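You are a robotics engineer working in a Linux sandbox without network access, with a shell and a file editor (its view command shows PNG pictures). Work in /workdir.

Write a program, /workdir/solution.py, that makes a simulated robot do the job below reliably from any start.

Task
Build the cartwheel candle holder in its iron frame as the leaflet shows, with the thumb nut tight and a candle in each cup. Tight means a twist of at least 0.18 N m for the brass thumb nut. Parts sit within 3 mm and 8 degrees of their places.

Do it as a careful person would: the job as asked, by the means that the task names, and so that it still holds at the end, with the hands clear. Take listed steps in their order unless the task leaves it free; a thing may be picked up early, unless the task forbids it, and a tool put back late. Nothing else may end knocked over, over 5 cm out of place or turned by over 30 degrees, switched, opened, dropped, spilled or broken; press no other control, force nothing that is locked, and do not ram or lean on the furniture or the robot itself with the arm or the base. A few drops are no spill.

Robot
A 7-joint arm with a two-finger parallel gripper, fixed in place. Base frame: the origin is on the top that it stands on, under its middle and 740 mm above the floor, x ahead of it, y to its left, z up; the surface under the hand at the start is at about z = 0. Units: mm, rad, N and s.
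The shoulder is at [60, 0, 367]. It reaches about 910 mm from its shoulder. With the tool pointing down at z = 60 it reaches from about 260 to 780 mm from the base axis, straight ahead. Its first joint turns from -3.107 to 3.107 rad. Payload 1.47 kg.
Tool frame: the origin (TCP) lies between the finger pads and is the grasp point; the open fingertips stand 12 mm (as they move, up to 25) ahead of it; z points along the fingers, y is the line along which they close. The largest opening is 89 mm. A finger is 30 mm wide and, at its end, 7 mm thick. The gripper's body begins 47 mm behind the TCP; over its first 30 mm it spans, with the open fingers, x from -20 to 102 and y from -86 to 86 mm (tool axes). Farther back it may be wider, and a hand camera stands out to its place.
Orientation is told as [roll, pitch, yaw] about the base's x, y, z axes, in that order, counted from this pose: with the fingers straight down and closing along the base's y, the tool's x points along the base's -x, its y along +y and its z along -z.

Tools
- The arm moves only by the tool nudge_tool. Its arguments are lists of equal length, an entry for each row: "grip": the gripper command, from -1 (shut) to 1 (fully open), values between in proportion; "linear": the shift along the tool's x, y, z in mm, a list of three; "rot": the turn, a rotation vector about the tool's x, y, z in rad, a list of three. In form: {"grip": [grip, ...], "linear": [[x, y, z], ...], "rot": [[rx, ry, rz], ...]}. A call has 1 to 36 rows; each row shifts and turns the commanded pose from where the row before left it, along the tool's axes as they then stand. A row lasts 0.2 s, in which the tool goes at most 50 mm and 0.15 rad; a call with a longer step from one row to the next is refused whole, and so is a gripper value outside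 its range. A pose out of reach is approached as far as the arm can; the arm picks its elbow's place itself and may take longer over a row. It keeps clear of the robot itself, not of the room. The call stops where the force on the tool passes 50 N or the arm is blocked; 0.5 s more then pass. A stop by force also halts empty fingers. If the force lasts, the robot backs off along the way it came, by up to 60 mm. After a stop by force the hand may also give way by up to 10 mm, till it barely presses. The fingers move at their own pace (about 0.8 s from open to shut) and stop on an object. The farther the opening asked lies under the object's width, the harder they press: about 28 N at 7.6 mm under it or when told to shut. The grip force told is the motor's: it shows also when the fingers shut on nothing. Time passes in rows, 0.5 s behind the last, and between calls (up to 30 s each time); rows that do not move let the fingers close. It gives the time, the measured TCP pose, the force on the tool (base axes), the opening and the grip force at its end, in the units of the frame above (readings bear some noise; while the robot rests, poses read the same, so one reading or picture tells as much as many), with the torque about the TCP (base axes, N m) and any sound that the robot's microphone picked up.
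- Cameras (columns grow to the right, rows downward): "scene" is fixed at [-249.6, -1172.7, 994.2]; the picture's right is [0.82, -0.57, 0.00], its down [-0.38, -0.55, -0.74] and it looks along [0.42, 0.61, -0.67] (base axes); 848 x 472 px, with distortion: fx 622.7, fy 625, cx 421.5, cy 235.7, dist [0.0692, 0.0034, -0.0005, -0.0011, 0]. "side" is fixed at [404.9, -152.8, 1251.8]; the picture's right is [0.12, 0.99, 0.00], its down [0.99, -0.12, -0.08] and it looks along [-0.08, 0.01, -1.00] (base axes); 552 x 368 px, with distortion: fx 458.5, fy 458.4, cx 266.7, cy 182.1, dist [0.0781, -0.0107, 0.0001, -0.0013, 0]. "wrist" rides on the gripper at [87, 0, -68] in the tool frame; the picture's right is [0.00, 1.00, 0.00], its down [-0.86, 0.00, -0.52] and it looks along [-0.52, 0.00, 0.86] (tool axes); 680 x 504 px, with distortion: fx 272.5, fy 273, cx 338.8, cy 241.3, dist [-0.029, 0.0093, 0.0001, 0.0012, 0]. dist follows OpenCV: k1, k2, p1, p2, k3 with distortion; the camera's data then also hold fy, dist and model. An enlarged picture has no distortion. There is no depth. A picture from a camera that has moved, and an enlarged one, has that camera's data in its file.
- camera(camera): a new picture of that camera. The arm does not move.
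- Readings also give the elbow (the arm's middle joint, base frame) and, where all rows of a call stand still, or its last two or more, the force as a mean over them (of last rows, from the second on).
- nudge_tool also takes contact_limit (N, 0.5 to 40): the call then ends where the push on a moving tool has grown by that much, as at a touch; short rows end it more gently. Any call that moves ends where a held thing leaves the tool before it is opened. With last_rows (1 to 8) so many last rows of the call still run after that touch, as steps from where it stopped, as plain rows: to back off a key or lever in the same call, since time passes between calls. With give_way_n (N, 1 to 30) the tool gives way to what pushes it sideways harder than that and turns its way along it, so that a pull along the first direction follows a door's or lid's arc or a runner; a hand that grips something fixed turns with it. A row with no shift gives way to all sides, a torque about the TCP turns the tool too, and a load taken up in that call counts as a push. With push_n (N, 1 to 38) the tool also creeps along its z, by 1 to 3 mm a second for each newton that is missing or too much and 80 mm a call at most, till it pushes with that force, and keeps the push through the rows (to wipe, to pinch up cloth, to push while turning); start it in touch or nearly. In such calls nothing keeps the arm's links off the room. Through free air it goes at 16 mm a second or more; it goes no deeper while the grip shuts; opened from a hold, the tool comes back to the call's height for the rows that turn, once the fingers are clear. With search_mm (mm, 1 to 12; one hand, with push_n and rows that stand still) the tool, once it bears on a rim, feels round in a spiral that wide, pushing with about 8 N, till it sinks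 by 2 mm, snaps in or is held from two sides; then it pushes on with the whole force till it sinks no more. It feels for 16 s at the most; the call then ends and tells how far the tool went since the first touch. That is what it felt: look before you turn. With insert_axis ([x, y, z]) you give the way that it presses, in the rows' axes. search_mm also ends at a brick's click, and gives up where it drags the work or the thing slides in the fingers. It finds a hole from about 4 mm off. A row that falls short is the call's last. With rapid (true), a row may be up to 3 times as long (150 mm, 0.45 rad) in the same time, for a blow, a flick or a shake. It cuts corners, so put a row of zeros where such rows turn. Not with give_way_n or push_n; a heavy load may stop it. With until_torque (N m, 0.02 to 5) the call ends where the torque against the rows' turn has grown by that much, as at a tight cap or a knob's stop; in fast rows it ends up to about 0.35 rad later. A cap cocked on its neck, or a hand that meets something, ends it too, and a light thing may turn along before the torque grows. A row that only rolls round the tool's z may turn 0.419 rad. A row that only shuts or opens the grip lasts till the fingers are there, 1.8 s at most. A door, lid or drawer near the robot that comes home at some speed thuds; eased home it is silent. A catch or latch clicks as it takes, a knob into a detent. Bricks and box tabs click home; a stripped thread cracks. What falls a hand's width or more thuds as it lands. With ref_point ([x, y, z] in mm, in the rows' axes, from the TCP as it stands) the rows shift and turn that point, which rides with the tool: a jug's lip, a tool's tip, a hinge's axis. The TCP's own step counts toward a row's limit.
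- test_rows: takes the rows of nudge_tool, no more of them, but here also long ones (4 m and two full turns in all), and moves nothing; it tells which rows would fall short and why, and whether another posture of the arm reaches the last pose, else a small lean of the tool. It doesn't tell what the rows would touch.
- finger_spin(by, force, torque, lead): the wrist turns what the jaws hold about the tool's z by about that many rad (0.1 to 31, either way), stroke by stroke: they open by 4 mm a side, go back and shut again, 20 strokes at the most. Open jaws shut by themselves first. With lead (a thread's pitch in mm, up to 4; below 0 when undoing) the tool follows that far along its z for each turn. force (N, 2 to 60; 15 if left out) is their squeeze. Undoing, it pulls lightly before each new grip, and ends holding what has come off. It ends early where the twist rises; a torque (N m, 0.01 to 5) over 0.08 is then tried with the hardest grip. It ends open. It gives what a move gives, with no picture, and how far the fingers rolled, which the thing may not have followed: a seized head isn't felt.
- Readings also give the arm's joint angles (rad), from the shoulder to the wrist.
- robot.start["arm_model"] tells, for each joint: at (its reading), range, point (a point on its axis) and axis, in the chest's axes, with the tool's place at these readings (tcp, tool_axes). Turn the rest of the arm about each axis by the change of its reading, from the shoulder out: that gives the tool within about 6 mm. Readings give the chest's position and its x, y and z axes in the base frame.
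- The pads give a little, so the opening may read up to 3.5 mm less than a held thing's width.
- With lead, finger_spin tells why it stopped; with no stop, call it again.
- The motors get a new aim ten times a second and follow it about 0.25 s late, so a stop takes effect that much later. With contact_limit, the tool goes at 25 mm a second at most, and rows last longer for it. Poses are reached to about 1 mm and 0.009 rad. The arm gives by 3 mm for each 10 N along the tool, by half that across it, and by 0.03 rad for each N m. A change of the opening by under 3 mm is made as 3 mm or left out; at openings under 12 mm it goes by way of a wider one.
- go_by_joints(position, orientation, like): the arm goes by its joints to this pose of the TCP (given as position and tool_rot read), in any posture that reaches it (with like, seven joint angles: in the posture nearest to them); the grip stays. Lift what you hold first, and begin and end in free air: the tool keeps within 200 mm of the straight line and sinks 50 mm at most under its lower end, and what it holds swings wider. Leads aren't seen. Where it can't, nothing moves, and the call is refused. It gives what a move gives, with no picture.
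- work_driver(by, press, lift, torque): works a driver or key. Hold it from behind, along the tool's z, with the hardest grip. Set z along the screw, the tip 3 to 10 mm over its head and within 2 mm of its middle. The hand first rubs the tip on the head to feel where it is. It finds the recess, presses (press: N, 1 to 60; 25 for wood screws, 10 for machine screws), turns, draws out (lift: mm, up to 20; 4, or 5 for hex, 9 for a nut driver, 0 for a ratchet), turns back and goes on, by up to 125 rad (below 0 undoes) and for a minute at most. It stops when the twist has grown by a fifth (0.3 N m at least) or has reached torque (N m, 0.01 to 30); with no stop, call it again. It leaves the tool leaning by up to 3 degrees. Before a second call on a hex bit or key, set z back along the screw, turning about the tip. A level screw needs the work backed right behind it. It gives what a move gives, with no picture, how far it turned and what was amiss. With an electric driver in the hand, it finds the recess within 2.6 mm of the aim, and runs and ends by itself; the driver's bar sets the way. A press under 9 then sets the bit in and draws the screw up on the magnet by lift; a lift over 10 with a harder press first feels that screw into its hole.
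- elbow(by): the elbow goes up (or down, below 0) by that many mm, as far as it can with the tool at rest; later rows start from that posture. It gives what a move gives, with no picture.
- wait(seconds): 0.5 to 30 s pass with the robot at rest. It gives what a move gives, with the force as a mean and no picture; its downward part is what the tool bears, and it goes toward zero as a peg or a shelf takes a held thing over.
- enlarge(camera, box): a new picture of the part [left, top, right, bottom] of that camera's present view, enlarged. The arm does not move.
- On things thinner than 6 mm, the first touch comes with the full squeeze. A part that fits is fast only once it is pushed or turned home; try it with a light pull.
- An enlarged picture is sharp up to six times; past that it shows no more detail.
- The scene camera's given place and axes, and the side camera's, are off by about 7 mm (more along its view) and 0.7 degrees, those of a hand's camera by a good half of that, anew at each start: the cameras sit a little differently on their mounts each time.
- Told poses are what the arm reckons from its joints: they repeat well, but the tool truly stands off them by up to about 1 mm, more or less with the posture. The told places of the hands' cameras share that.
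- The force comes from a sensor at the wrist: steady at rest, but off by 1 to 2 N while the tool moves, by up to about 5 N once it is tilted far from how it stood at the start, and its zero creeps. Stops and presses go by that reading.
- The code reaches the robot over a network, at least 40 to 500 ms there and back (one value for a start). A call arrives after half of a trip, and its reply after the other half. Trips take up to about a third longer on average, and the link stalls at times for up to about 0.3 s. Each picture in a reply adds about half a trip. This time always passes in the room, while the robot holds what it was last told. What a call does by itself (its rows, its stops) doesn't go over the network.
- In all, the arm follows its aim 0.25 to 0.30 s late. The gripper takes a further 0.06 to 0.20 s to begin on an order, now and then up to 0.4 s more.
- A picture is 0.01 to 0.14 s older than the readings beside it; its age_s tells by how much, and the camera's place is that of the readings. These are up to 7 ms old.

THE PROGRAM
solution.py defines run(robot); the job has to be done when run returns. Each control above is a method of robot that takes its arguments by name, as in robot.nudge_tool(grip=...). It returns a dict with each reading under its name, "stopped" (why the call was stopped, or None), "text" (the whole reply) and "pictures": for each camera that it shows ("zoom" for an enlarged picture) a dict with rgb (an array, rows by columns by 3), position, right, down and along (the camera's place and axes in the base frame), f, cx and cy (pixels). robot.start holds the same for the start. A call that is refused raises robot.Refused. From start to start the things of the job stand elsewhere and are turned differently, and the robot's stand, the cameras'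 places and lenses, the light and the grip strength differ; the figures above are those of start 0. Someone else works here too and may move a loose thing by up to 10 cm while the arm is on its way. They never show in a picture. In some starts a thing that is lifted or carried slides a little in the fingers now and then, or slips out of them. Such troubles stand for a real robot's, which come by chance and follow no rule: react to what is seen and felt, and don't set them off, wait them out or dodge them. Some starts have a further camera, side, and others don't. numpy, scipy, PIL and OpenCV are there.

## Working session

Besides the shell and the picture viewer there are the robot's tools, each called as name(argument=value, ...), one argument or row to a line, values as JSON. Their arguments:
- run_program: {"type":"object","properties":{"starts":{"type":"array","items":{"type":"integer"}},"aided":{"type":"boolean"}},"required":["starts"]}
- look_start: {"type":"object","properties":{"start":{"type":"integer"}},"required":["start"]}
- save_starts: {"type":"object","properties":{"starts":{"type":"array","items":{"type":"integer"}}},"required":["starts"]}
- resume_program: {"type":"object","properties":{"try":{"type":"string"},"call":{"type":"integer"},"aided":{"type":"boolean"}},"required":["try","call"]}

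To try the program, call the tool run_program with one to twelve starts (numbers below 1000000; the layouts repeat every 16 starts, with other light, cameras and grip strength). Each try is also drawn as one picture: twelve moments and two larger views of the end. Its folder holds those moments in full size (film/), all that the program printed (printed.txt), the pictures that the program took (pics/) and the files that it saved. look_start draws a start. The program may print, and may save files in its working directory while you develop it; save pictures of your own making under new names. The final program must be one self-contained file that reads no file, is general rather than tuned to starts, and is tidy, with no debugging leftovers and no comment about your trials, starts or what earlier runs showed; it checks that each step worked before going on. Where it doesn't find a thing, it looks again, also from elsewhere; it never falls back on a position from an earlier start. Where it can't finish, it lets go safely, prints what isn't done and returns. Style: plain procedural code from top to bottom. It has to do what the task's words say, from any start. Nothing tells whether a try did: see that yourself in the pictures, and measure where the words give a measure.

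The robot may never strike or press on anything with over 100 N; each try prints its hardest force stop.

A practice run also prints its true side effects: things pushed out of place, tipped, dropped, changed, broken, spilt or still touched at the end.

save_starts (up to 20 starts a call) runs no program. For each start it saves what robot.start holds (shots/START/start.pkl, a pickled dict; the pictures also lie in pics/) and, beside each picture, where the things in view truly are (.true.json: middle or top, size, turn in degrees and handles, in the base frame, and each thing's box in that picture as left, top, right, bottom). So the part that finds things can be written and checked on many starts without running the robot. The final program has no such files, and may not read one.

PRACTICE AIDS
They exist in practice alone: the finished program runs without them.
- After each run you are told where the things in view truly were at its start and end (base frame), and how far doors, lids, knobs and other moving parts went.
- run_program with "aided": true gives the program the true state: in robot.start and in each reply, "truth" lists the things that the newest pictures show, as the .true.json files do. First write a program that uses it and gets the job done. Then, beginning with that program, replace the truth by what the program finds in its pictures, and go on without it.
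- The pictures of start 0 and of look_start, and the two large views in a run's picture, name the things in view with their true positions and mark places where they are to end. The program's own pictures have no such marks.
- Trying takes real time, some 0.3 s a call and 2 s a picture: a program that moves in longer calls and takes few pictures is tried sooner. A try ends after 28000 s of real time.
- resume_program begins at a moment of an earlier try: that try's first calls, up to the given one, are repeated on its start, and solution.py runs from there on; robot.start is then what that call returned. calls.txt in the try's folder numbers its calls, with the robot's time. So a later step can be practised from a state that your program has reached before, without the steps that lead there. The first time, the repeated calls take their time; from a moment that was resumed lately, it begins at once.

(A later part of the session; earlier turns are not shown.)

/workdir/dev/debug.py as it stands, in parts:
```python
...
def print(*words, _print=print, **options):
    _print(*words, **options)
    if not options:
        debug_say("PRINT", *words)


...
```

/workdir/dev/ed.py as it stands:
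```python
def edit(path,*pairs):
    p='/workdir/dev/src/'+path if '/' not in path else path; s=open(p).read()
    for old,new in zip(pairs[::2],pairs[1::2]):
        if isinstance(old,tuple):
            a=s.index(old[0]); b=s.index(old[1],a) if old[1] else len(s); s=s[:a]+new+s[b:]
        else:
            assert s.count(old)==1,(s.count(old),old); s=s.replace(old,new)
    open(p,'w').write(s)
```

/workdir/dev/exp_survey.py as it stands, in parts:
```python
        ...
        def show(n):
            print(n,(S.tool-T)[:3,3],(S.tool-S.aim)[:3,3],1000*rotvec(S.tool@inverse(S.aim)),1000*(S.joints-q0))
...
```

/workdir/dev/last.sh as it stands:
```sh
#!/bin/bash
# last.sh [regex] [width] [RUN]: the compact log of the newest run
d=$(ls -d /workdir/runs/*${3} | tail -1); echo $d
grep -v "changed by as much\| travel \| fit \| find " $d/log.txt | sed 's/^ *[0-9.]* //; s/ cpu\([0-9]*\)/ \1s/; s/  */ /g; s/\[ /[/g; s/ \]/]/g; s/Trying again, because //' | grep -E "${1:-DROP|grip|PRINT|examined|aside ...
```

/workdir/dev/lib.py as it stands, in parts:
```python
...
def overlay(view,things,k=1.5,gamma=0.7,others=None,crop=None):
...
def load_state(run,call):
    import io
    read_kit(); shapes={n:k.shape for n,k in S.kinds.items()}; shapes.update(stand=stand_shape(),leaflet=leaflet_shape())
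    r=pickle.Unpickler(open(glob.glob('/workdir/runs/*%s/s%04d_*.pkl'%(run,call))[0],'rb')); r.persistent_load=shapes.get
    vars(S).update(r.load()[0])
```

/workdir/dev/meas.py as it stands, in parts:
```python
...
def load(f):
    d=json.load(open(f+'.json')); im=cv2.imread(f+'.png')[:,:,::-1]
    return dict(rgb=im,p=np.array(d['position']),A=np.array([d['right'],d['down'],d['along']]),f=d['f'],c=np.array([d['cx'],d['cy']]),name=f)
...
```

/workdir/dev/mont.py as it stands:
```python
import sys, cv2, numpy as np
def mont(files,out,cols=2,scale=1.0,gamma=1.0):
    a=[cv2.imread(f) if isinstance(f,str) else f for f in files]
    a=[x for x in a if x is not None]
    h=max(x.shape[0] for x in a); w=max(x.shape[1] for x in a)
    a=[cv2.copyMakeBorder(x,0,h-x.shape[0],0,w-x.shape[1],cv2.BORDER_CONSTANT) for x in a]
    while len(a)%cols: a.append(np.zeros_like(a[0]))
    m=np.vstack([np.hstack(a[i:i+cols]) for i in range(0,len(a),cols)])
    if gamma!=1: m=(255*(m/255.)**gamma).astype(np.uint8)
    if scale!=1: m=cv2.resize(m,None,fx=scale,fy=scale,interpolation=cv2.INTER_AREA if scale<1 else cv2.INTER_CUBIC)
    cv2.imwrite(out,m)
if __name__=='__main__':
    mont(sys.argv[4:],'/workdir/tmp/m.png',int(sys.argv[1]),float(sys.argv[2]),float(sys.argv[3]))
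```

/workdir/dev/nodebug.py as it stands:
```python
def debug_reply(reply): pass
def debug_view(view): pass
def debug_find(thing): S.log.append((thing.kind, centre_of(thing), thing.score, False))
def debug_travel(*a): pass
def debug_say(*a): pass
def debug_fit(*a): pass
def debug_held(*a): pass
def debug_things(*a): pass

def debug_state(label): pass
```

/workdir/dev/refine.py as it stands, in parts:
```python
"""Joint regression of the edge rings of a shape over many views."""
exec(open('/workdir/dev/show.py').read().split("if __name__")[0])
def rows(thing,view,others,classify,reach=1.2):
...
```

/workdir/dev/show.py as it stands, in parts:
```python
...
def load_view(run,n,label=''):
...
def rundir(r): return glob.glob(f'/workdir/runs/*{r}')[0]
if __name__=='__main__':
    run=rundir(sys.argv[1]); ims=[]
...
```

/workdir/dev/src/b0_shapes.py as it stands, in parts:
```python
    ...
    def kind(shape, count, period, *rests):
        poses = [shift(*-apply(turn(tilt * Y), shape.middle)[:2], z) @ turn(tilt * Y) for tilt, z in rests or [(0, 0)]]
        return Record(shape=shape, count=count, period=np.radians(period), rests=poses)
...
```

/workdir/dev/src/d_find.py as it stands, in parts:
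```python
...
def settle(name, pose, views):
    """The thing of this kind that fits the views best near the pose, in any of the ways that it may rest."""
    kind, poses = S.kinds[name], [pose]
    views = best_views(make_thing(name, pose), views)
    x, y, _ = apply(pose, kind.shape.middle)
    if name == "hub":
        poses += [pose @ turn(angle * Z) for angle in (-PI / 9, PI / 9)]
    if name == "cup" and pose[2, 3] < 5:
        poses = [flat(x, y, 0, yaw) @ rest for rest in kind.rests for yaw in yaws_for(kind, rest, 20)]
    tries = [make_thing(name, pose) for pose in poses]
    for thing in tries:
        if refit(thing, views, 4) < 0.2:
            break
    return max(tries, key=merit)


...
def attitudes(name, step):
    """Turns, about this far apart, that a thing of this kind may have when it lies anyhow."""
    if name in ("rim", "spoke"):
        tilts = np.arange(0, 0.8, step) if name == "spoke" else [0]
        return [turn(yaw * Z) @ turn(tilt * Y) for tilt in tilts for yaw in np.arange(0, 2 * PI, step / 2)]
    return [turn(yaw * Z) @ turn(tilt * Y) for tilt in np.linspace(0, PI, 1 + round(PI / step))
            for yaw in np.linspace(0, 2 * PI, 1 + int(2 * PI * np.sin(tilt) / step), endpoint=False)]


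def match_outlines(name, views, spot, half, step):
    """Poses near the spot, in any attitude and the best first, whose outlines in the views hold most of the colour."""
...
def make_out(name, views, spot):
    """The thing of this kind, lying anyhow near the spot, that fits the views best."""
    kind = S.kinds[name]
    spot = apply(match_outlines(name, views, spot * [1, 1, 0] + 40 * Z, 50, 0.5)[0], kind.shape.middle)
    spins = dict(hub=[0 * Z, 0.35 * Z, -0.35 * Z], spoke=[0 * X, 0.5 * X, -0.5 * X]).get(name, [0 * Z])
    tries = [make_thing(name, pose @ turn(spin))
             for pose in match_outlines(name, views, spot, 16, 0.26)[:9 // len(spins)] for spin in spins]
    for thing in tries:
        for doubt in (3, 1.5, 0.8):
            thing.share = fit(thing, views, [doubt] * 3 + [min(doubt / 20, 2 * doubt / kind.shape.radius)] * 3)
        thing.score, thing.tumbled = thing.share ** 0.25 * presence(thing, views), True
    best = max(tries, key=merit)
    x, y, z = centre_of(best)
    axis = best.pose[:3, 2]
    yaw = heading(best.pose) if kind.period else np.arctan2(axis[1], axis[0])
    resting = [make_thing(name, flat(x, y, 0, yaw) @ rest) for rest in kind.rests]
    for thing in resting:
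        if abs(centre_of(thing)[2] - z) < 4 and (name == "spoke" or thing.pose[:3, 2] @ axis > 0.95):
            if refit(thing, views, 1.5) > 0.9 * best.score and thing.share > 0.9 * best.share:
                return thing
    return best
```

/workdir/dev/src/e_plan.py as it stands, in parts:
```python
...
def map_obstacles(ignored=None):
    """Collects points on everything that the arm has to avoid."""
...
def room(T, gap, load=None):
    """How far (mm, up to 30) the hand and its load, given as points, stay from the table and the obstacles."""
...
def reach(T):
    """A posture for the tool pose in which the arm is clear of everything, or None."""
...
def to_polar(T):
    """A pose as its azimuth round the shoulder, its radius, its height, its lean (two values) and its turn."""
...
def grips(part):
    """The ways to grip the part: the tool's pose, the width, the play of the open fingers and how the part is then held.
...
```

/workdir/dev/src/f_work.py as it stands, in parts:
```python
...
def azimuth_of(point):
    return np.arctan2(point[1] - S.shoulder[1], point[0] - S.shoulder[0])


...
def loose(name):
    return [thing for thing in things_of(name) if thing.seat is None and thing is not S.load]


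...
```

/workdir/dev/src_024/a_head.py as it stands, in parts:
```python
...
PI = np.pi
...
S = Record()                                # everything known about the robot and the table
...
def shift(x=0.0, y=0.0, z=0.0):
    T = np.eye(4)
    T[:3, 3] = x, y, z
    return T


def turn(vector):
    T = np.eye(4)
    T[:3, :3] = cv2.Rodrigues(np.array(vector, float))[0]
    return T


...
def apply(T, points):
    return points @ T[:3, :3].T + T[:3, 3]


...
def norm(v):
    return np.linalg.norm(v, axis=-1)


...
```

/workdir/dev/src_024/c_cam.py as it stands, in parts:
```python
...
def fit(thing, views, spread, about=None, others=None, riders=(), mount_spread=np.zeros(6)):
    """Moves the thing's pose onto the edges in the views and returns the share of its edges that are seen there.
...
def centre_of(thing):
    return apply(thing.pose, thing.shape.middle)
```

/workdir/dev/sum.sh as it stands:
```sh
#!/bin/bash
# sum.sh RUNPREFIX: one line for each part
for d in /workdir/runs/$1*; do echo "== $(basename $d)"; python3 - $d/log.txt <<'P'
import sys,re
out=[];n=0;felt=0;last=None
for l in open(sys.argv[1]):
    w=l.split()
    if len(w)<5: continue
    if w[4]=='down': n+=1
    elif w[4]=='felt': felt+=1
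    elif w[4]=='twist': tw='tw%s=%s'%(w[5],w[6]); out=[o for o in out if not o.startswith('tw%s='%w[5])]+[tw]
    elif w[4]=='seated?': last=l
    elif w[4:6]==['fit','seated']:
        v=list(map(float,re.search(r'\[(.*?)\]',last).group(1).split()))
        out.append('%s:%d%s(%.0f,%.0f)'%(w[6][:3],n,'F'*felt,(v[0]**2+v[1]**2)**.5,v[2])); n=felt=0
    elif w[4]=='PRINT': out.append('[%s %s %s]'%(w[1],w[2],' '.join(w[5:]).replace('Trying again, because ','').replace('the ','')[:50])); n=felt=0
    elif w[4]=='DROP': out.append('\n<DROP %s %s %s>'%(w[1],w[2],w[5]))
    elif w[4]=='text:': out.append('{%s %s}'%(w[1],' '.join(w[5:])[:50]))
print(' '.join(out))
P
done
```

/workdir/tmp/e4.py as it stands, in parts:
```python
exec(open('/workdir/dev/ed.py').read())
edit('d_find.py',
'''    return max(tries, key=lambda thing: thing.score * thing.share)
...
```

run_program(
  starts=[7],
)

```text
start 7: the program ran to its end; ended at 1472 s after 621 calls; force stops 0; side effects: none; picture: runs/029_start7/film.png
truly, at the start (base frame, mm): iron wheel frame middle [329.0, -210.0, 32.0], turned 4.0 degrees; curved rim piece middle [300.0, 14.0, 13.0], turned 90.0 degrees; brass candle cup middle [316.0, -455.0, 17.0], turned 82.0 degrees; beeswax candle middle [430.0, -435.0, 56.0], turned -90.0 degrees; curved rim piece middle [325.0, 106.0, 13.0], turned 97.0 degrees; brass candle cup middle [504.0, -438.0, 18.0], turned 5.0 degrees; beeswax candle middle [430.0, -515.0, 56.0], turned -90.0 degrees; curved rim piece middle [537.0, 307.0, 13.0], turned -13.0 degrees; brass candle cup middle [457.0, -664.0, 18.0], turned 149.0 degrees; beeswax candle middle [430.0, -595.0, 56.0], turned -90.0 degrees; slotted wheel hub middle [216.0, 413.0, 13.0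], turned -6.0 degrees; wheel spoke middle [129.0, -541.0, 8.0], turned 78.0 degrees; wheel spoke middle [81.0, -241.0, 8.0], turned 136.0 degrees; wheel spoke middle [235.0, -447.0, 8.0], turned 122.0 degrees; wheel spoke middle [221.0, -566.0, 8.0], turned 4.0 degrees; wheel spoke middle [166.0, -740.0, 8.0], turned 51.0 degrees
truly, at the end (base frame, mm): iron wheel frame middle [328.0, -210.0, 32.0], turned 4.0 degrees; curved rim piece middle [428.0, -204.0, 26.0], turned 4.0 degrees; brass candle cup middle [258.0, -105.0, 45.0], turned 21.0 degrees; beeswax candle middle [430.0, -435.0, 56.0], turned -90.0 degrees; curved rim piece middle [273.0, -127.0, 26.0], turned 124.0 degrees; brass candle cup middle [455.0, -202.0, 45.0], turned 7.0 degrees; beeswax candle middle [430.0, -515.0, 56.0], turned -90.0 degrees; curved rim piece middle [283.0, -299.0, 26.0], turned -116.0 degrees; brass candle cup middle [457.0, -664.0, 18.0], turned 149.0 degrees; beeswax candle middle [430.0, -595.0, 56.0], turned -90.0 degrees; slotted wheel hub middle [328.0, -210.0, 26.0], turned 124.0 degrees; wheel spoke middle [332.0, -280.0, 32.0], turned 93.0 degrees; wheel spoke middle [270.0, -249.0, 32.0], turned -146.0 degrees; wheel spoke middle [387.0, -171.0, 32.0], turned -147.0 degrees; wheel spoke middle [391.0, -241.0, 32.0], turned -27.0 degrees; wheel spoke middle [265.0, -179.0, 32.0], turned -27.0 degrees
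Trying again, because the arm was stopped on its way: dropped on purpose.
Trying again, because the rim is no longer where it was.
Trying again, because the arm was stopped on its way: dropped on purpose.
Trying again, because the arm was stopped on its way: dropped on purpose.
Trying again, because the hand met something on its way down to the spoke.
Trying again, because the spoke is no longer where it was.
Trying again, because the hand cannot get at the cup.
Trying again, because the hand cannot get at the cup.
Trying again, because the hand cannot get at the cup.
Trying again, because the hand cannot get at the cup.
Trying again, because the hand cannot get at the cup.
Trying again, because the hand cannot get at the cup.
Trying again, because the hand cannot get at the cup.
Trying again, because the hand cannot get at the cup.
Trying again, because the hand cannot get at the cup.
Trying again, because the hand cannot get at the cup.
Trying again, because the hand cannot get at the cup.
Trying again, because the hand cannot get at the cup.
Trying again, because the hand cannot get at the cup.
Trying again, because the hand cannot get at the cup.
Trying again, because the hand cannot get at the cup.
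Trying again, because the hand cannot get at the cup.
Trying again, because the hand cannot get at the cup.
Trying again, because the hand cannot get at the cup.
Trying again, because the hand cannot get at the cup.
Trying again, because the hand cannot get at the cup.
Trying again, because the hand cannot get at the cup.
Not seated: ['cup', 'candle', 'candle', 'candle'] 0.26
```

```bash
cd /workdir; dev/sum.sh 029 | cut -c1-700
```

```text
== 029_start7
rim:2(1,0) 
<DROP c61 p19 rim> [c61 p19 arm was stopped on its way: dropped on purpose.] [c104 p37 rim is no longer where it was.] rim:1(1,2) rim:1(1,1) {c227 ['heard: thud']} 
<DROP c228 p80 hub> [c228 p80 arm was stopped on its way: dropped on purpose.] hub:1(1,0) spo:6F(1,-0) spo:5F(1,0) 
<DROP c341 p110 spoke> [c341 p110 arm was stopped on its way: dropped on purpose.] spo:1(1,-0) spo:1(0,0) [c397 p129 hand met something on its way down to spoke.] [c400 p130 spoke is no longer where it was.] spo:5F(1,0) spo:1(0,0) was:1(0,-0) tw10=0.26 nut:1(1,0) [c547 p153 hand cannot get at cup.] [c548 p153 hand cannot get at cup.] [c549 p153 hand cannot get at cup.] cup:1(1,-1) [c572 p159 hand cannot get at cup.] [c573 p159 hand cannot get at cup.] [c574 p159 hand cannot get at cup.] cup:1(0,-1) [c598 p165 hand cannot get at cup.] [c599 p165 hand cannot get at cup.] [c600 p165 hand cannot get at cup.] [c604 p165 hand cannot get at cup.] [c605 p165 hand cannot get at cup.] [c606 p165 hand 
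```

```bash
cd /workdir; export OMP_NUM_THREADS=1 OPENBLAS_NUM_THREADS=1; ls runs/029_start7 | grep "^s0" | tail -22 | head -4; tail -1 runs/029_start7/log.txt; grep -a " travel " runs/029_start7/log.txt | tail -3 | cut -c1-220; cat > tmp/t12.py <<'E'
exec(open('/workdir/dev/lib.py').read())
import time
load_state('029_start7',597)
S.whim=0
cup=loose('cup')[0]; print(centre_of(cup),cup.pose[:3,2],cup.tumbled, 'az',azimuth_of(centre_of(cup)), [ (t.kind,centre_of(t)) for t in S.things if t.kind in('block','leaflet')])
map_obstacles(cup)
opts=grips(cup); print(len(opts))
from collections import Counter
C=Counter()
for o in opts:
    T=o.tool; above=shift(z=45)@T
    w=norm(apply(T,-247*Z)-S.shoulder); w2=norm(apply(above,-247*Z)-S.shoulder)
    r=min(room(T,o.width+o.play),room(T,o.width),room(above,o.width+o.play))
    k='room' if r<.5 else 'far' if max(w,w2)>722 else 'reach' if reach(T) is None or reach(above) is None else 'ok'
    C[k]+=1
    if k not in('room',) and max(w,w2)<760 and o.play>10: print(k,round(o.cost,1),round(w),round(w2),round(r,1),to_polar(T)[3:], o.held[2,2].round(2))
print(C)
E
python3 tmp/t12.py | head -50
```

```text
s0547_cup.pkl
s0548_cup.pkl
s0549_cup.pkl
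s0571_cup.pkl
1472.2 c622 p165 cpu282 PRINT Not seated: ['cup', 'candle', 'candle', 'candle'] 0.26
1173.2 c470 p148 cpu219    travel 20 to [264.06 276.06 133.62] off [1.44 0.04 0.98] 0.01 q [ 0.93  0.01 -0.    2.71 -0.    0.43 -0.11] is [ 0.29  0.01  0.64  2.71 -0.02  0.43 -0.09]
1175.6 c472 p149 cpu220    travel 1 to [264.52 276.1   73.62] off [ 1.08  0.2  -0.22] 0.0 q [ 0.93  0.24 -0.    2.69 -0.    0.21 -0.11] is [ 0.4   0.28  0.43  2.67 -0.49  0.25  0.25]
1317.3 c551 p153 cpu228    travel 20 to [ 414.94 -276.72  500.  ] off [ 0.26 -0.38 -0.7 ] 0.0 q [-0.66 -0.07 -0.    1.62 -0.    1.59 -0.  ] is [ 0.18 -0.1  -0.79  1.62 -0.07  1.58  0.06]
[ 458.69 -660.92   18.37] [0. 0. 1.] False az -1.0279403821860338 [('leaflet', array([ 585.91, -163.66,  132.07])), ('block', array([ 396.87, -513.96,   10.  ]))]
432
far 3.2 757 749 4.8 [ 0.77 -0.21 -1.84] -0.7
far 2.4 753 748 0.8 [ 0.58 -0.16 -1.84] -0.83
far 2.4 753 748 0.8 [ 0.58 -0.16  1.3 ] -0.83
far 3.2 757 749 4.8 [ 0.77 -0.21  1.3 ] -0.7
far 0.8 741 737 3.2 [-0.14 -0.14 -0.81] -0.98
far 0.8 732 728 2.8 [-0.1  -0.17 -0.54] -0.98
far 0.8 732 728 6.6 [-0.1  -0.17  2.6 ] -0.98
far 0.8 726 723 2.9 [-0.06 -0.19  2.86] -0.98
far 0.8 724 721 3.0 [-0.   -0.2   3.12] -0.98
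far 0.8 726 722 5.1 [ 0.05 -0.19  0.24] -0.98
far 0.8 726 722 6.0 [ 0.05 -0.19 -2.9 ] -0.98
far 0.8 731 727 1.9 [ 0.1  -0.17  0.51] -0.98
Counter({'far': 230, 'room': 202})
```

View /workdir/runs/029_start7/film.png

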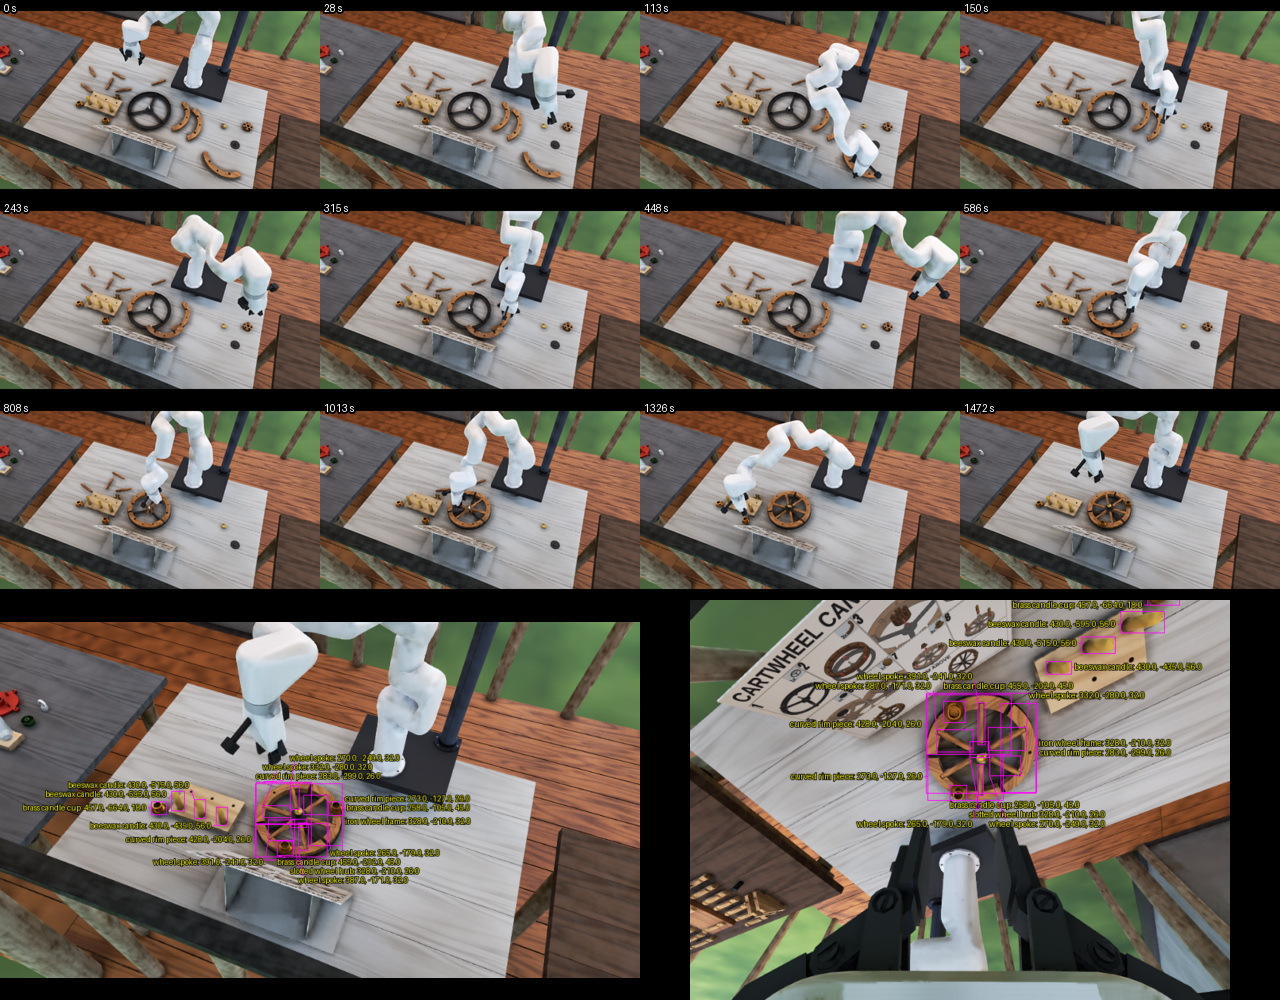

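```bash
cd /workdir; dev/last.sh "." 130 | awk '{split($1,a,"c"); n=a[2]+0; if ((n>=58&&n<=125)||(n>=392&&n<=415)) print}' | grep -v "held\|frame\|support" | head -40; echo; dev/last.sh "down|felt|pressed spoke|rest" 110 | awk '{split($1,a,"c"); n=a[2]+0; if ((n>=270&&n<=340)) print}' | head -24; python3 - <<'E'
import json
for s in range(16):
    out=[]
    for c in ('side','scene'):
        try: out+= [t for t in json.load(open(f'/workdir/shots/{s}/pics/000_{c}.true.json'))['things'] if 'cup' in t['name'] and not any(t['centre']==o['centre'] for o in out)]
        except FileNotFoundError: pass
    print(s,[(round(t['centre'][0]),round(t['centre'][1]),round(t['centre'][2]),round(t['tilt'])) for t in out])
E
```

```text
c58 p19 41s gap 28.0 off [-0.44 -0.33 -0.45] share 0.76
c61 p19 41s DROP rim row 24 of 35 at [343.51 -152.24 60.89] gap 18.8
c61 p19 41s PRINT the arm was stopped on its way: dropped on purpose.
c77 p24 52s examined rim [445.84 -63.8 21.95] axis [0.06 0.04 1.] 0.28 0.28
c100 p35 77s examined rim [443.89 -60.27 31.23] axis [0.2 0.05 0.98] 0.48 0.32
c100 p35 78s grip rim [299.53 14.24 13.] cost 0.66 play 18 [0. -0. -0.16]
c102 p36 79s grip rim [299.75 14.71 13.] cost 0.67 play 18 [0. -0. -0.17]
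c104 p37 79s near 0.56 0.77
c104 p37 79s PRINT the rim is no longer where it was.
c115 p42 86s examined rim [298.73 15.24 12.42] axis [0.01 0. 1.] 0.61 0.74
c122 p45 95s examined rim [448.13 -58.94 31.46] axis [-0.01 0.02 1.] 0.39 0.34
c393 p128 205s grip spoke [236.49 -447.53 7.5] cost 0.49 play 18 [0. -0. 0.19]
c397 p129 206s PRINT the hand met something on its way down to the spoke.
c398 p129 206s grip spoke [235.89 -447.05 7.5] cost 0.49 play 18 [0. -0. 0.19]
c400 p130 206s gone spoke [232.95 -449.17 7.5] 0.0
c400 p130 206s PRINT the spoke is no longer where it was.
c401 p130 207s grip spoke [186.92 -430.8 7.5] cost 0.97 play 18 [0. -0. 0.3]
c403 p131 208s grip spoke [187.79 -432.16 7.5] cost 0.79 play 18 [0. -0. 0.29]
c408 p132 208s gap 14.8 off [-0.2 -0.45 -0.71] share 0.83
c413 p134 209s astray 2.17 left [-0.52 0.12 -0.87] [-1.74 -0.25 -1.49]
c414 p134 209s down (0, 0) [0.38 -0.38 10.23] [-0.2 0.2 0.]

c274 p95 174s down (0, 0) [0.11 0.37 -0.3] [0. 0. -0.1]
c275 p95 174s pressed spoke seat [0.13 -0.49 -0.32] tool [-0.13 0.49] facing -1.0 f 0.1
c276 p96 174s rest [-6.13 3.1 3.91] [28.94 62.3 0.68]
c284 p100 177s down (0, 0) [0.16 -0.67 11.68] [0.2 -0.2 -0.2]
c286 p100 177s down [1. 0.] [0.76 -0.27 11.58] [0. 0. 0.9]
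c288 p100 177s down [0. 1.] [0.66 0.03 13.38] [-0.5 -2.9 -0.7]
c290 p100 177s down [-1. 0.] [-0.94 0.73 11.68] [-0.6 -1.4 0.4]
c292 p100 177s down [-0. -1.] [-0.64 -0.37 11.38] [-0.1 -0.2 0.3]
c294 p100 177s felt [-1.54 1.03 3.78] [0.4 -0.8 1.]
c295 p100 177s pressed spoke seat [2.65 -0.09 3.97] tool [-2.65 0.12] facing -1.0 f 0.0
c296 p101 177s rest [-2.64 1.55 1.81] [25.04 59.14 11.1]
c314 p106 182s down (0, 0) [0.49 0.02 12.43] [0.1 -0.3 0.1]
c316 p106 182s down [1. 0.] [0.09 -1.18 11.83] [-0.1 0.1 -0.1]
c318 p106 182s down [0. 1.] [0.09 -0.28 11.63] [-0.5 -0.2 0.]
c320 p106 182s down [-1. 0.] [0.29 1.42 10.13] [0. -0.1 0.1]
c322 p106 182s down [-0. -1.] [-1.21 -0.28 10.13] [0.4 -0.1 0.1]
c324 p106 182s felt [0.69 1.12 -1.77] [-0.6 -0.6 0.7]
c325 p106 182s pressed spoke seat [1.76 -0.83 -1.6] tool [-1.76 0.84] facing -1.0 f 0.2
c326 p107 182s rest [0.71 1.53 0.71] [16.06 5.74 9.7]
0 [(560, -526, 18, 0), (287, -672, 18, 0), (507, -435, 18, 0)]
1 [(20, -236, 18, 0), (452, -458, 18, 0), (227, -661, 18, 0)]
2 [(305, -392, 18, 0), (537, -491, 18, 0), (316, -577, 17, 39)]
3 [(621, -523, 18, 0), (317, -546, 17, 40), (612, -420, 18, 0)]
4 [(46, -282, 18, 0), (168, -708, 18, 0), (536, -578, 18, 0)]
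5 [(362, -385, 17, 40), (404, -667, 18, 0), (221, -754, 18, 0)]
6 [(776, -21, 18, 0), (608, 120, 18, 0), (675, -252, 18, 0)]
7 [(316, -455, 17, 39), (504, -438, 18, 0), (457, -664, 18, 0)]
8 [(388, -26, 18, 0), (521, -26, 28, 0), (289, -116, 18, 0)]
9 [(275, -618, 18, 0), (103, -552, 18, 0), (416, -743, 18, 0)]
10 [(738, 123, 18, 0), (794, -2, 18, 0), (605, -95, 28, 0)]
11 [(365, -388, 17, 39), (351, -704, 18, 0), (597, -610, 18, 0)]
12 [(382, -417, 28, 0), (11, -411, 18, 0), (318, -615, 17, 39)]
13 [(710, 42, 18, 0), (454, 46, 17, 39), (731, -104, 18, 0)]
14 [(80, -464, 18, 0), (312, -511, 17, 39), (583, -604, 18, 0)]
15 [(221, -599, 18, 0), (276, -781, 18, 0), (516, -494, 18, 0)]
```

```bash
cd /workdir; export OMP_NUM_THREADS=1 OPENBLAS_NUM_THREADS=1; dev/last.sh "." 130 | awk '{split($1,a,"c"); n=a[2]+0; if ((n>=262&&n<=313)) print}' | grep -v "down" | head -40; python3 dev/show.py 029_start7 2 1 95 96 100 106
```

```text
c262 p92 172s grip spoke [167.9 -739.3 7.5] cost 2.22 play 18 [-0.3 -0.27 2.31]
c267 p93 172s gap 14.8 off [-0.26 0.48 -0.17] share 0.79
c272 p95 173s held 0.83 [0.35 0.07 0.97] [-2.89 5.88 -0.12] gap 14.8
c272 p95 174s frame 0.83 [0.96 -0.12 -0.37] [0.82 1.85 2.8]
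c272 p95 174s support [0.09 0.27 -0.14] [-0.35 1.51 2.4]
c273 p95 174s astray 3.08 left [0.11 0.27 0.] [-6.05 1.96 -5.47]
c275 p95 174s pressed spoke seat [0.13 -0.49 -0.32] tool [-0.13 0.49] facing -1.0 f 0.1
c276 p96 174s held 0.51 [-7.16 0.32 -1.5] [-3.71 -71.57 -0.92] gap 14.8
c276 p96 174s rest [-6.13 3.1 3.91] [28.94 62.3 0.68]
c279 p98 174s held 0.57 [5.5 -0.06 -4.42] [-1.61 -91.35 -3.05] gap 14.8
c279 p98 175s frame 0.82 [-0.16 0.41 -0.58] [1.01 2.37 -4.]
c279 p98 175s support [-0.1 0.24 -0.23] [0.54 1.36 -0.17]
c280 p98 175s astray 22.98 left [-0.07 0.2 0.46] [0.02 5.57 0.06]
c282 p100 176s held 0.6 [0.32 -0.08 0.98] [-0.58 12.25 0.62] gap 14.8
c282 p100 176s frame 0.79 [0.29 -0.52 -0.22] [-0.04 2. 2.95]
c282 p100 177s support [0.14 0.24 -0.27] [0.92 2.14 -9.25]
c283 p100 177s astray 2.19 left [0.16 -0.47 -0.52] [1.81 -2.28 6.33]
c294 p100 177s stopped: stopped in row 3: it sank and bears again, or is held from two sides; the commanded pose i
c294 p100 177s felt [-1.54 1.03 3.78] [0.4 -0.8 1.]
c295 p100 177s pressed spoke seat [2.65 -0.09 3.97] tool [-2.65 0.12] facing -1.0 f 0.0
c296 p101 177s held 0.46 [0.35 -0.11 2.16] [1.06 -21.35 2.] gap 14.8
c296 p101 177s rest [-2.64 1.55 1.81] [25.04 59.14 11.1]
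c300 p102 177s frame 0.77 [-0.22 0.17 -0.44] [-0.75 -0.59 -2.29]
c300 p102 177s seated? 0.81 0.9 [-0.78 1.15 -0.21] 0.02
c300 p102 179s grip spoke [318.77 -695.41 7.5] cost 2.17 play 18 [-0.24 -0.32 2.48]
c302 p103 180s grip spoke [317.68 -694.97 7.5] cost 2.18 play 18 [-0.25 -0.31 2.48]
c307 p104 180s gap 14.8 off [-0.24 -0.42 0.73] share 0.79
c312 p106 181s held 0.78 [0.1 0.08 1.17] [-3.32 7.61 -1.52] gap 14.8
c312 p106 182s frame 0.75 [-0.5 -0.15 -0.7] [2.71 -1.04 1.38]
c312 p106 182s support [0.05 -0.31 0.09] [0.64 -0.59 -3.38]
c313 p106 182s astray 2.62 left [0.09 0.32 -0.37] [-0.89 4.22 4.42]
```

View /workdir/tmp/m.png

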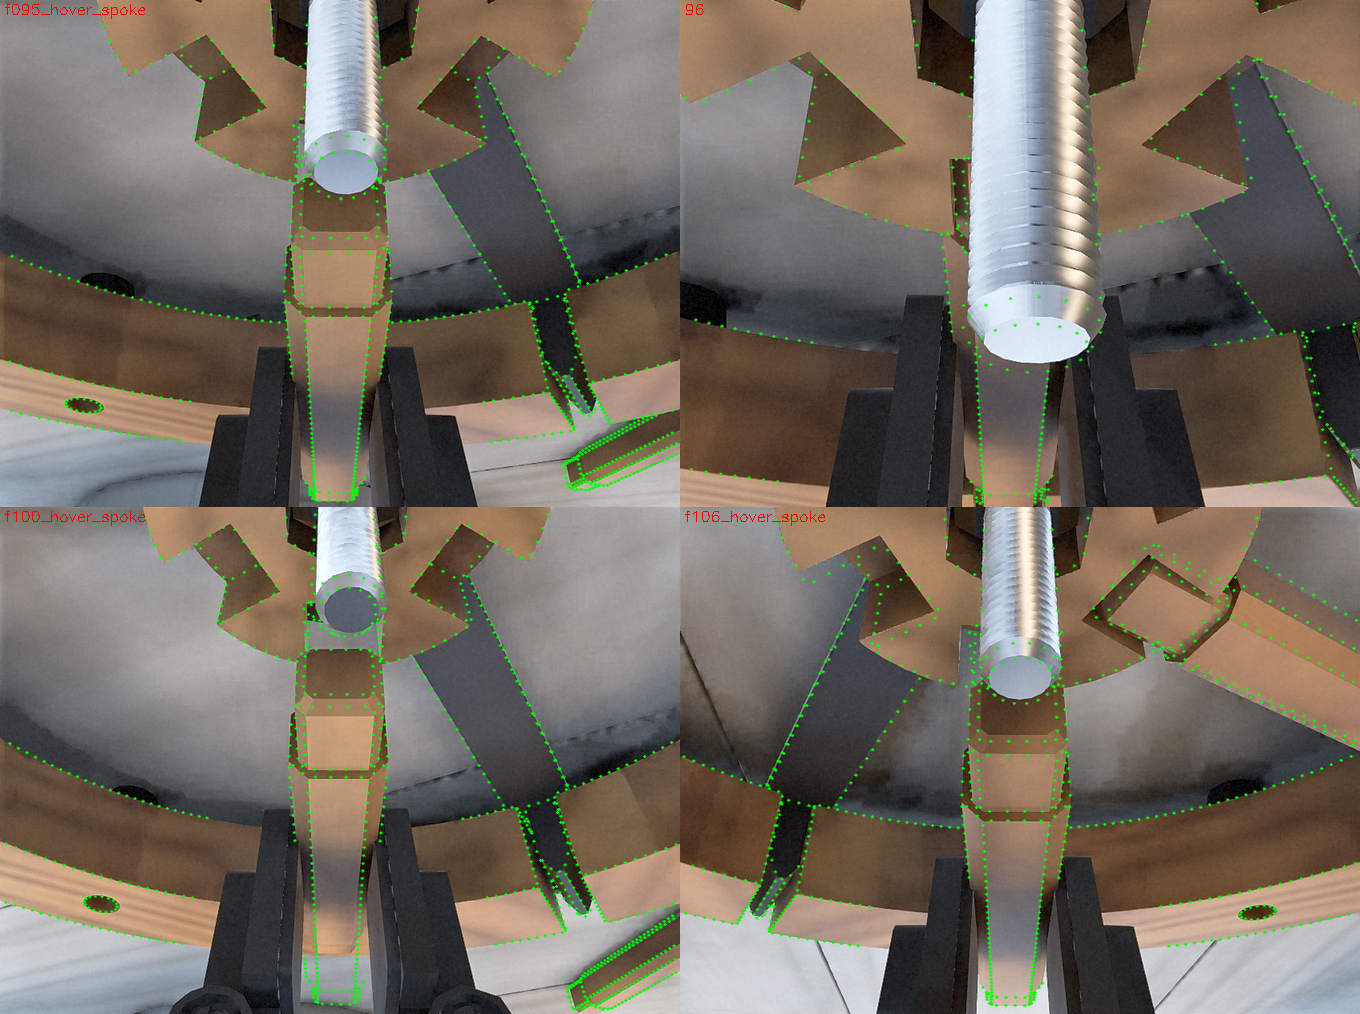

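```bash
cd /workdir; dev/sum.sh 018 | sed 's/\[[^]]*\]//g' | cut -c1-420; dev/sum.sh 024 | sed 's/\[[^]]*\]//g; s/{[^}]*}//g' | cut -c1-420; grep -h "pressed spoke" runs/018*/log.txt runs/024*/log.txt runs/029*/log.txt | sed 's/.*seat//; s/  */ /g' | awk '{printf "%s | ", $0} END {print ""}' | sed 's/tool \[[^]]*\]//g; s/ f [-0-9.]*//g; s/facing//g' | cut -c1-2500
```

```text
== 018_start0
rim:2(1,1) rim:1(1,1) rim:2(1,1) hub:2(1,2) spo:4(0,0)  spo:3(1,0) spo:2(1,1) spo:2(2,-0) spo:5F(2,1) spo:1(1,-0) was:1(0,1) nut:0(1,2) cup:3(1,-0) cup:3(1,-4) cup:1(1,-1) can:20FFFF(1,-2) can:1(0,1) can:1(1,0) ]
== 018_start1
 rim:1(1,0)   rim:5F(1,1) rim:1(0,1) hub:1(0,0) spo:1(2,0) spo:1(1,0) spo:2(1,0) spo:1(0,-0) spo:4(1,1) spo:5F(1,0) was:2(1,0) nut:0(3,2)             
== 018_start2
rim:1(1,1) rim:5F(1,2) rim:1(0,1) hub:1(0,1) spo:4(1,0) spo:1(0,-0) spo:2(1,2) spo:1(1,0) spo:1(1,0) spo:2(0,-0) was:1(1,1) nut:0(0,1) cup:3(0,-1) cup:2(1,-1) cup:3(0,-0) can:1(1,0) can:1(0,1) can:1(2,0) ]
== 018_start3
rim:1(1,2) rim:1(0,2) rim:2(0,2)     hub:1(0,4)  hub:1(2,3) spo:3(1,1) spo:4(1,0) spo:5F(1,1) spo:5F(1,1) spo:1(1,1) spo:5F(1,1) was:1(1,1) nut:0(0,1) cup:1(0,-2) cup:1(0,-1) cup:4(0,-1)  can:1(1,-0) can:1(1,-1) can:1(1,2) ]
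== 024_start1
 rim:1(0,0) rim:1(0,2) rim:1(1,1) hub:1(0,0) spo:1(2,1) spo:4(1,1) spo:1(1,1) spo:5F(2,0) spo:4(1,0) spo:5F(1,0) was:1(1,0) tw11=0.25 nut:1(0,0)  cup:1(1,-1) cup:2(1,-0) cup:3(1,-0) can:1(1,-0) can:1(1,1)  can:1(1,-1)  0.25]
== 024_start4
rim:2(1,1) rim:1(1,1) rim:2(1,1) hub:1(0,1) spo:1(2,0) spo:1(0,0) spo:4(0,2) spo:5F(1,1) spo:2(1,1) spo:1(1,1)   was:1(0,0)             
== 024_start5
rim:1(0,1) rim:1(0,1) rim:1(1,1) hub:1(0,1) spo:1(1,0) spo:2(1,1) spo:1(0,0) spo:5F(1,0) spo:5F(1,1) spo:1(0,1) was:1(0,1)         nut:8(4,-1) cup:1(0,-1) cup:1(1,-1) cup:2(1,-0) can:1(0,-1) can:1(0,1) can:1(0,1)  0]
== 024_start6
rim:1(1,-0) rim:1(1,1) rim:1(0,0)             
 [ 0.59 -0.4 0.16]   -1.0 |  [ 0.04 -0.8 -0.1 ]   1.0 |  [-0.6 -0.13 -0.1 ]   1.0 |  [ 1.19 0.17 -0.21]   -1.0 |  [ 0.98 0.26 -0.82]   -1.0 |  [-0.32 0.4 0.04]   1.0 |  [ 0.45 -0.81 -0.4 ]   1.0 |  [ 0.07 -0.11 -0.27]   1.0 |  [-0.24 0.55 -1.58]   1.0 |  [-0.09 0.04 -0.05]   -1.0 |  [ 1.14 -0.24 -0.24]   -1.0 |  [ 1.53 0.57 -1.25]   -1.0 |  [ 0.1 0.13 -0.14]   -1.0 |  [-0.05 -0.11 -1.64]   1.0 |  [ 0.84 -0.3 -0.24]   -1.0 |  [ 0.35 0.5 -0.05]   1.0 |  [ 0.64 0.43 -0.35]   -1.0 |  [-0.34 -0.31 -0.48]   1.0 |  [-0.02 -0.59 -0.44]   1.0 |  [ 1.03 -0.06 -0.19]   -1.0 |  [ 1.2 -0.16 -2. ]   -1.0 |  [ 0.03 -1.47 -0.83]   1.0 |  [-0.18 -0.12 0.06]   1.0 |  [ 1.68 0.06 -0.42]   -1.0 |  [ 0.32 -0.69 -0.12]   1.0 |  [ 1.71 0.03 -0.25]   1.0 |  [ 0.45 0.03 -0.41]   1.0 |  [ 1.57 0.29 -1.13]   -1.0 |  [ 1.01 0.87 -0.12]   -1.0 |  [ 0.38 -0.37 -1.26]   -1.0 |  [-0.46 0.28 -0.25]   1.0 |  [0.09 0.23 0.09]   -1.0 |  [ 0.84 -0.07 0.58]   -1.0 |  [ 1.75 0.04 -0.58]   -1.0 |  [-0.65 -0.22 0.48]   1.0 |  [ 0.33 -0.32 0.53]   1.0 |  [-0.19 -0.84 0.07]   1.0 |  [1.12 0.2 0.57]   1.0 |  [-0.56 -0.1 -0.01]   1.0 |  [ 0.14 -0.57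 -0.29]   -1.0 |  [ 2.94 1.04 -1.55]   -1.0 |  [-0.54 -0.08 0.29]   -1.0 |  [ 0.13 -0.49 -0.32]   -1.0 |  [ 2.65 -0.09 3.97]   -1.0 |  [ 1.76 -0.83 -1.6 ]   -1.0 |  [ 0.11 0.02 -0.6 ]   1.0 |  [ 0.2 -0.47 -0.1 ]   1.0 |  [ 1.52 -0.72 -2.26]   1.0 |  [-0.62 -0.44 -0.57]   -1.0 | 
```

```bash
cd /workdir; export OMP_NUM_THREADS=1 OPENBLAS_NUM_THREADS=1; dev/last.sh "examined rim|grip rim" 130 | tail -9; python3 dev/show.py 029_start7 3 0.68 33 34 35 43r 44r 45r
```

```text
c122 p45 95s examined rim [448.13 -58.94 31.46] axis [-0.01 0.02 1.] 0.39 0.34
c129 p48 103s examined rim [447.67 -58.97 29.36] axis [0.01 0.05 1.] 0.31 0.37
c153 p59 124s examined rim [443.29 -55.94 29.68] axis [0.28 0.11 0.95] 0.46 0.29
c161 p62 138s examined rim [-265.25 -682.1 28.32] axis [0.05 -0.06 1.] 0.0 0.19
c161 p62 139s grip rim [299.37 15.08 12.42] cost 1.3 play 18 [0. 0.01 -0.17]
c164 p63 140s grip rim [300.08 13.88 12.42] cost 1.3 play 18 [0. 0.01 -0.17]
c195 p73 150s examined rim [449.87 -78.03 13.] axis [0. 0. 1.] 0.76 0.81
c195 p73 151s grip rim [449.87 -78.03 13.] cost 1.71 play 18 [-0.15 -0.14 2.32]
c197 p74 151s grip rim [449.46 -78.39 13.] cost 1.71 play 18 [-0.15 -0.14 2.31]
```

View /workdir/tmp/m.png

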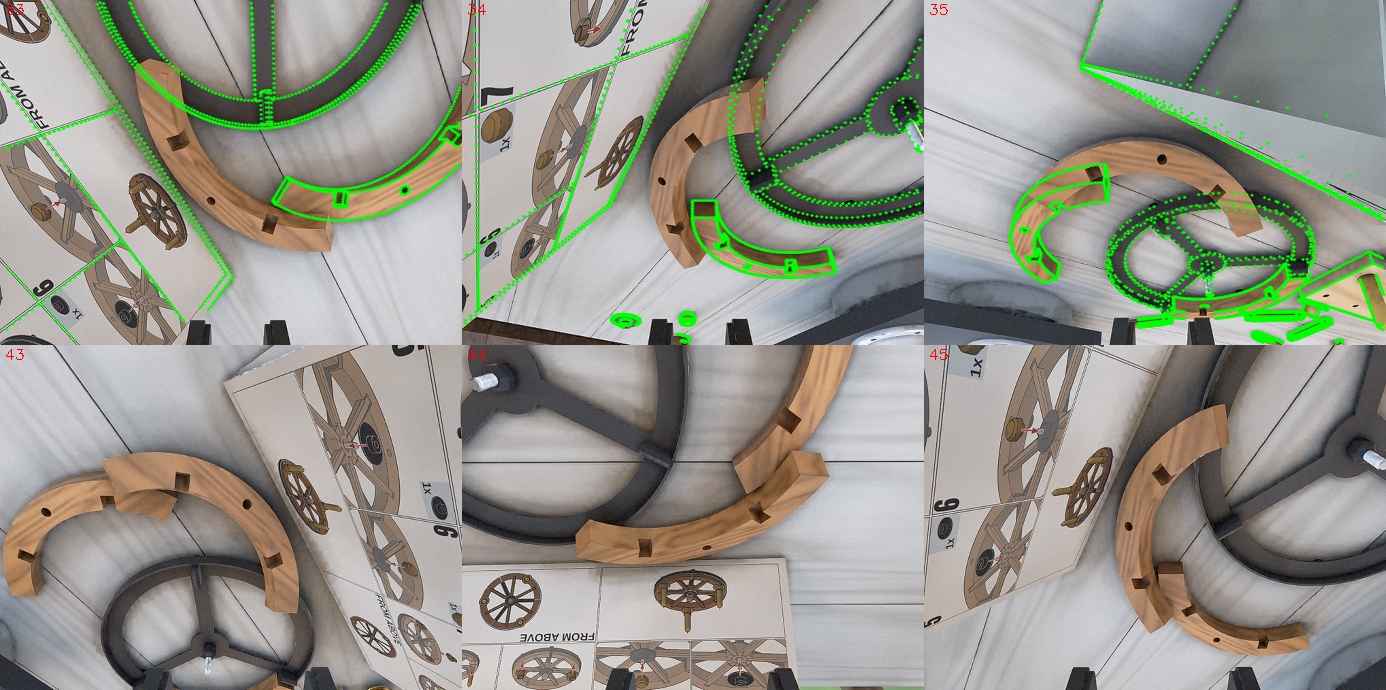

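```bash
cd /workdir; export OMP_NUM_THREADS=1 OPENBLAS_NUM_THREADS=1; cat > tmp/e5.py <<'E'
exec(open('/workdir/dev/ed.py').read())
edit('d_find.py',
('''    if name in ("rim", "spoke"):
        tilts''','''    return [turn(yaw * Z) @ turn(tilt * Y) for tilt in np.linspace(0, PI'''),
'''    if name in ("rim", "spoke"):
        tilts = np.arange(0, 0.8, step) if name == "spoke" else np.arange(-0.5, 0.6, step)
        rolls = [-0.13, 0, 0.13] if name == "rim" and step < 0.3 else [0]
        return [turn(yaw * Z) @ turn(side * X + tilt * Y) for tilt in tilts for side in rolls
                for yaw in np.arange(0, 2 * PI, step / 2)]
''',
('''    for thing in tries:
        for doubt in (3, 1.5, 0.8):''','        thing.score, thing.tumbled ='),
'''    levers = np.sqrt(kind.shape.cloud.var(0).sum() - kind.shape.cloud.var(0))
    for thing in tries:
        for doubt in (3, 3, 1.5, 0.8):
            spread = np.r_[[doubt] * 3, doubt / np.maximum(levers, 20)]
            thing.share = fit(thing, views, spread, about=thing.pose @ shift(*kind.shape.middle))
''','match_outlines(name, views, spot, 16, 0.26)','match_outlines(name, views, spot, 16, 0.25)')
E
python3 tmp/e5.py; cat > tmp/t13.py <<'E'
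import sys,time
exec(open('/workdir/dev/show.py').read().replace("__name__=='__main__'","False"))
run=rundir(sys.argv[1]); name=sys.argv[2]; ims=[]
for a in sys.argv[3:]:
    n,x,y=map(int,a.split(','))
    V=[load_view(run,k) for k in (n-2,n-1,n)]
    for t in S.things: t.seat=getattr(t,'seated',None) or None
    t0=time.time(); t=make_out(name,V,np.array([x,y,13.])); print(n,centre_of(t),t.pose[:3,2],t.pose[:3,0],round(t.score,2),round(t.share,2),t.tumbled,round(time.time()-t0))
    ims+=[overlay(v,[t],k=.68,others=S.things) for v in V]
mont(ims,'/workdir/tmp/m.png',3)
E
python3 tmp/t13.py 029_start7 rim 24,445,-60 35,445,-60 45,445,-60 59,445,-60;python3 tmp/t13.py 026_start4 nut 88,606,20 95,500,92 102,470,190; python3 dev/show.py 029_start7 3 0.68 128 129 130
```

```text
24 [446.41 -56.67  30.21] [0.46 0.17 0.87] [ 0.83  0.27 -0.49] 0.79 0.83 True 13
35 [446.08 -56.19  29.39] [0.46 0.17 0.87] [ 0.83  0.27 -0.49] 0.81 0.83 True 12
45 [446.57 -56.26  30.05] [0.46 0.16 0.87] [ 0.83  0.27 -0.49] 0.82 0.91 True 12
59 [446.3  -55.97  30.5 ] [0.46 0.16 0.87] [ 0.83  0.27 -0.49] 0.77 0.74 True 11
88 [606.94  21.38  14.03] [-0.29 -0.79  0.54] [-0.1  -0.53 -0.84] 0.0 0.42 True 10
95 [501.03  92.7   14.69] [-0.87 -0.5   0.06] [-0.06 -0.01 -1.  ] 0.0 0.68 True 11
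102 [470.09 190.21  13.1 ] [ 0.86 -0.34  0.38] [ 0.38 -0.07 -0.92] 0.0 0.39 True 12
```

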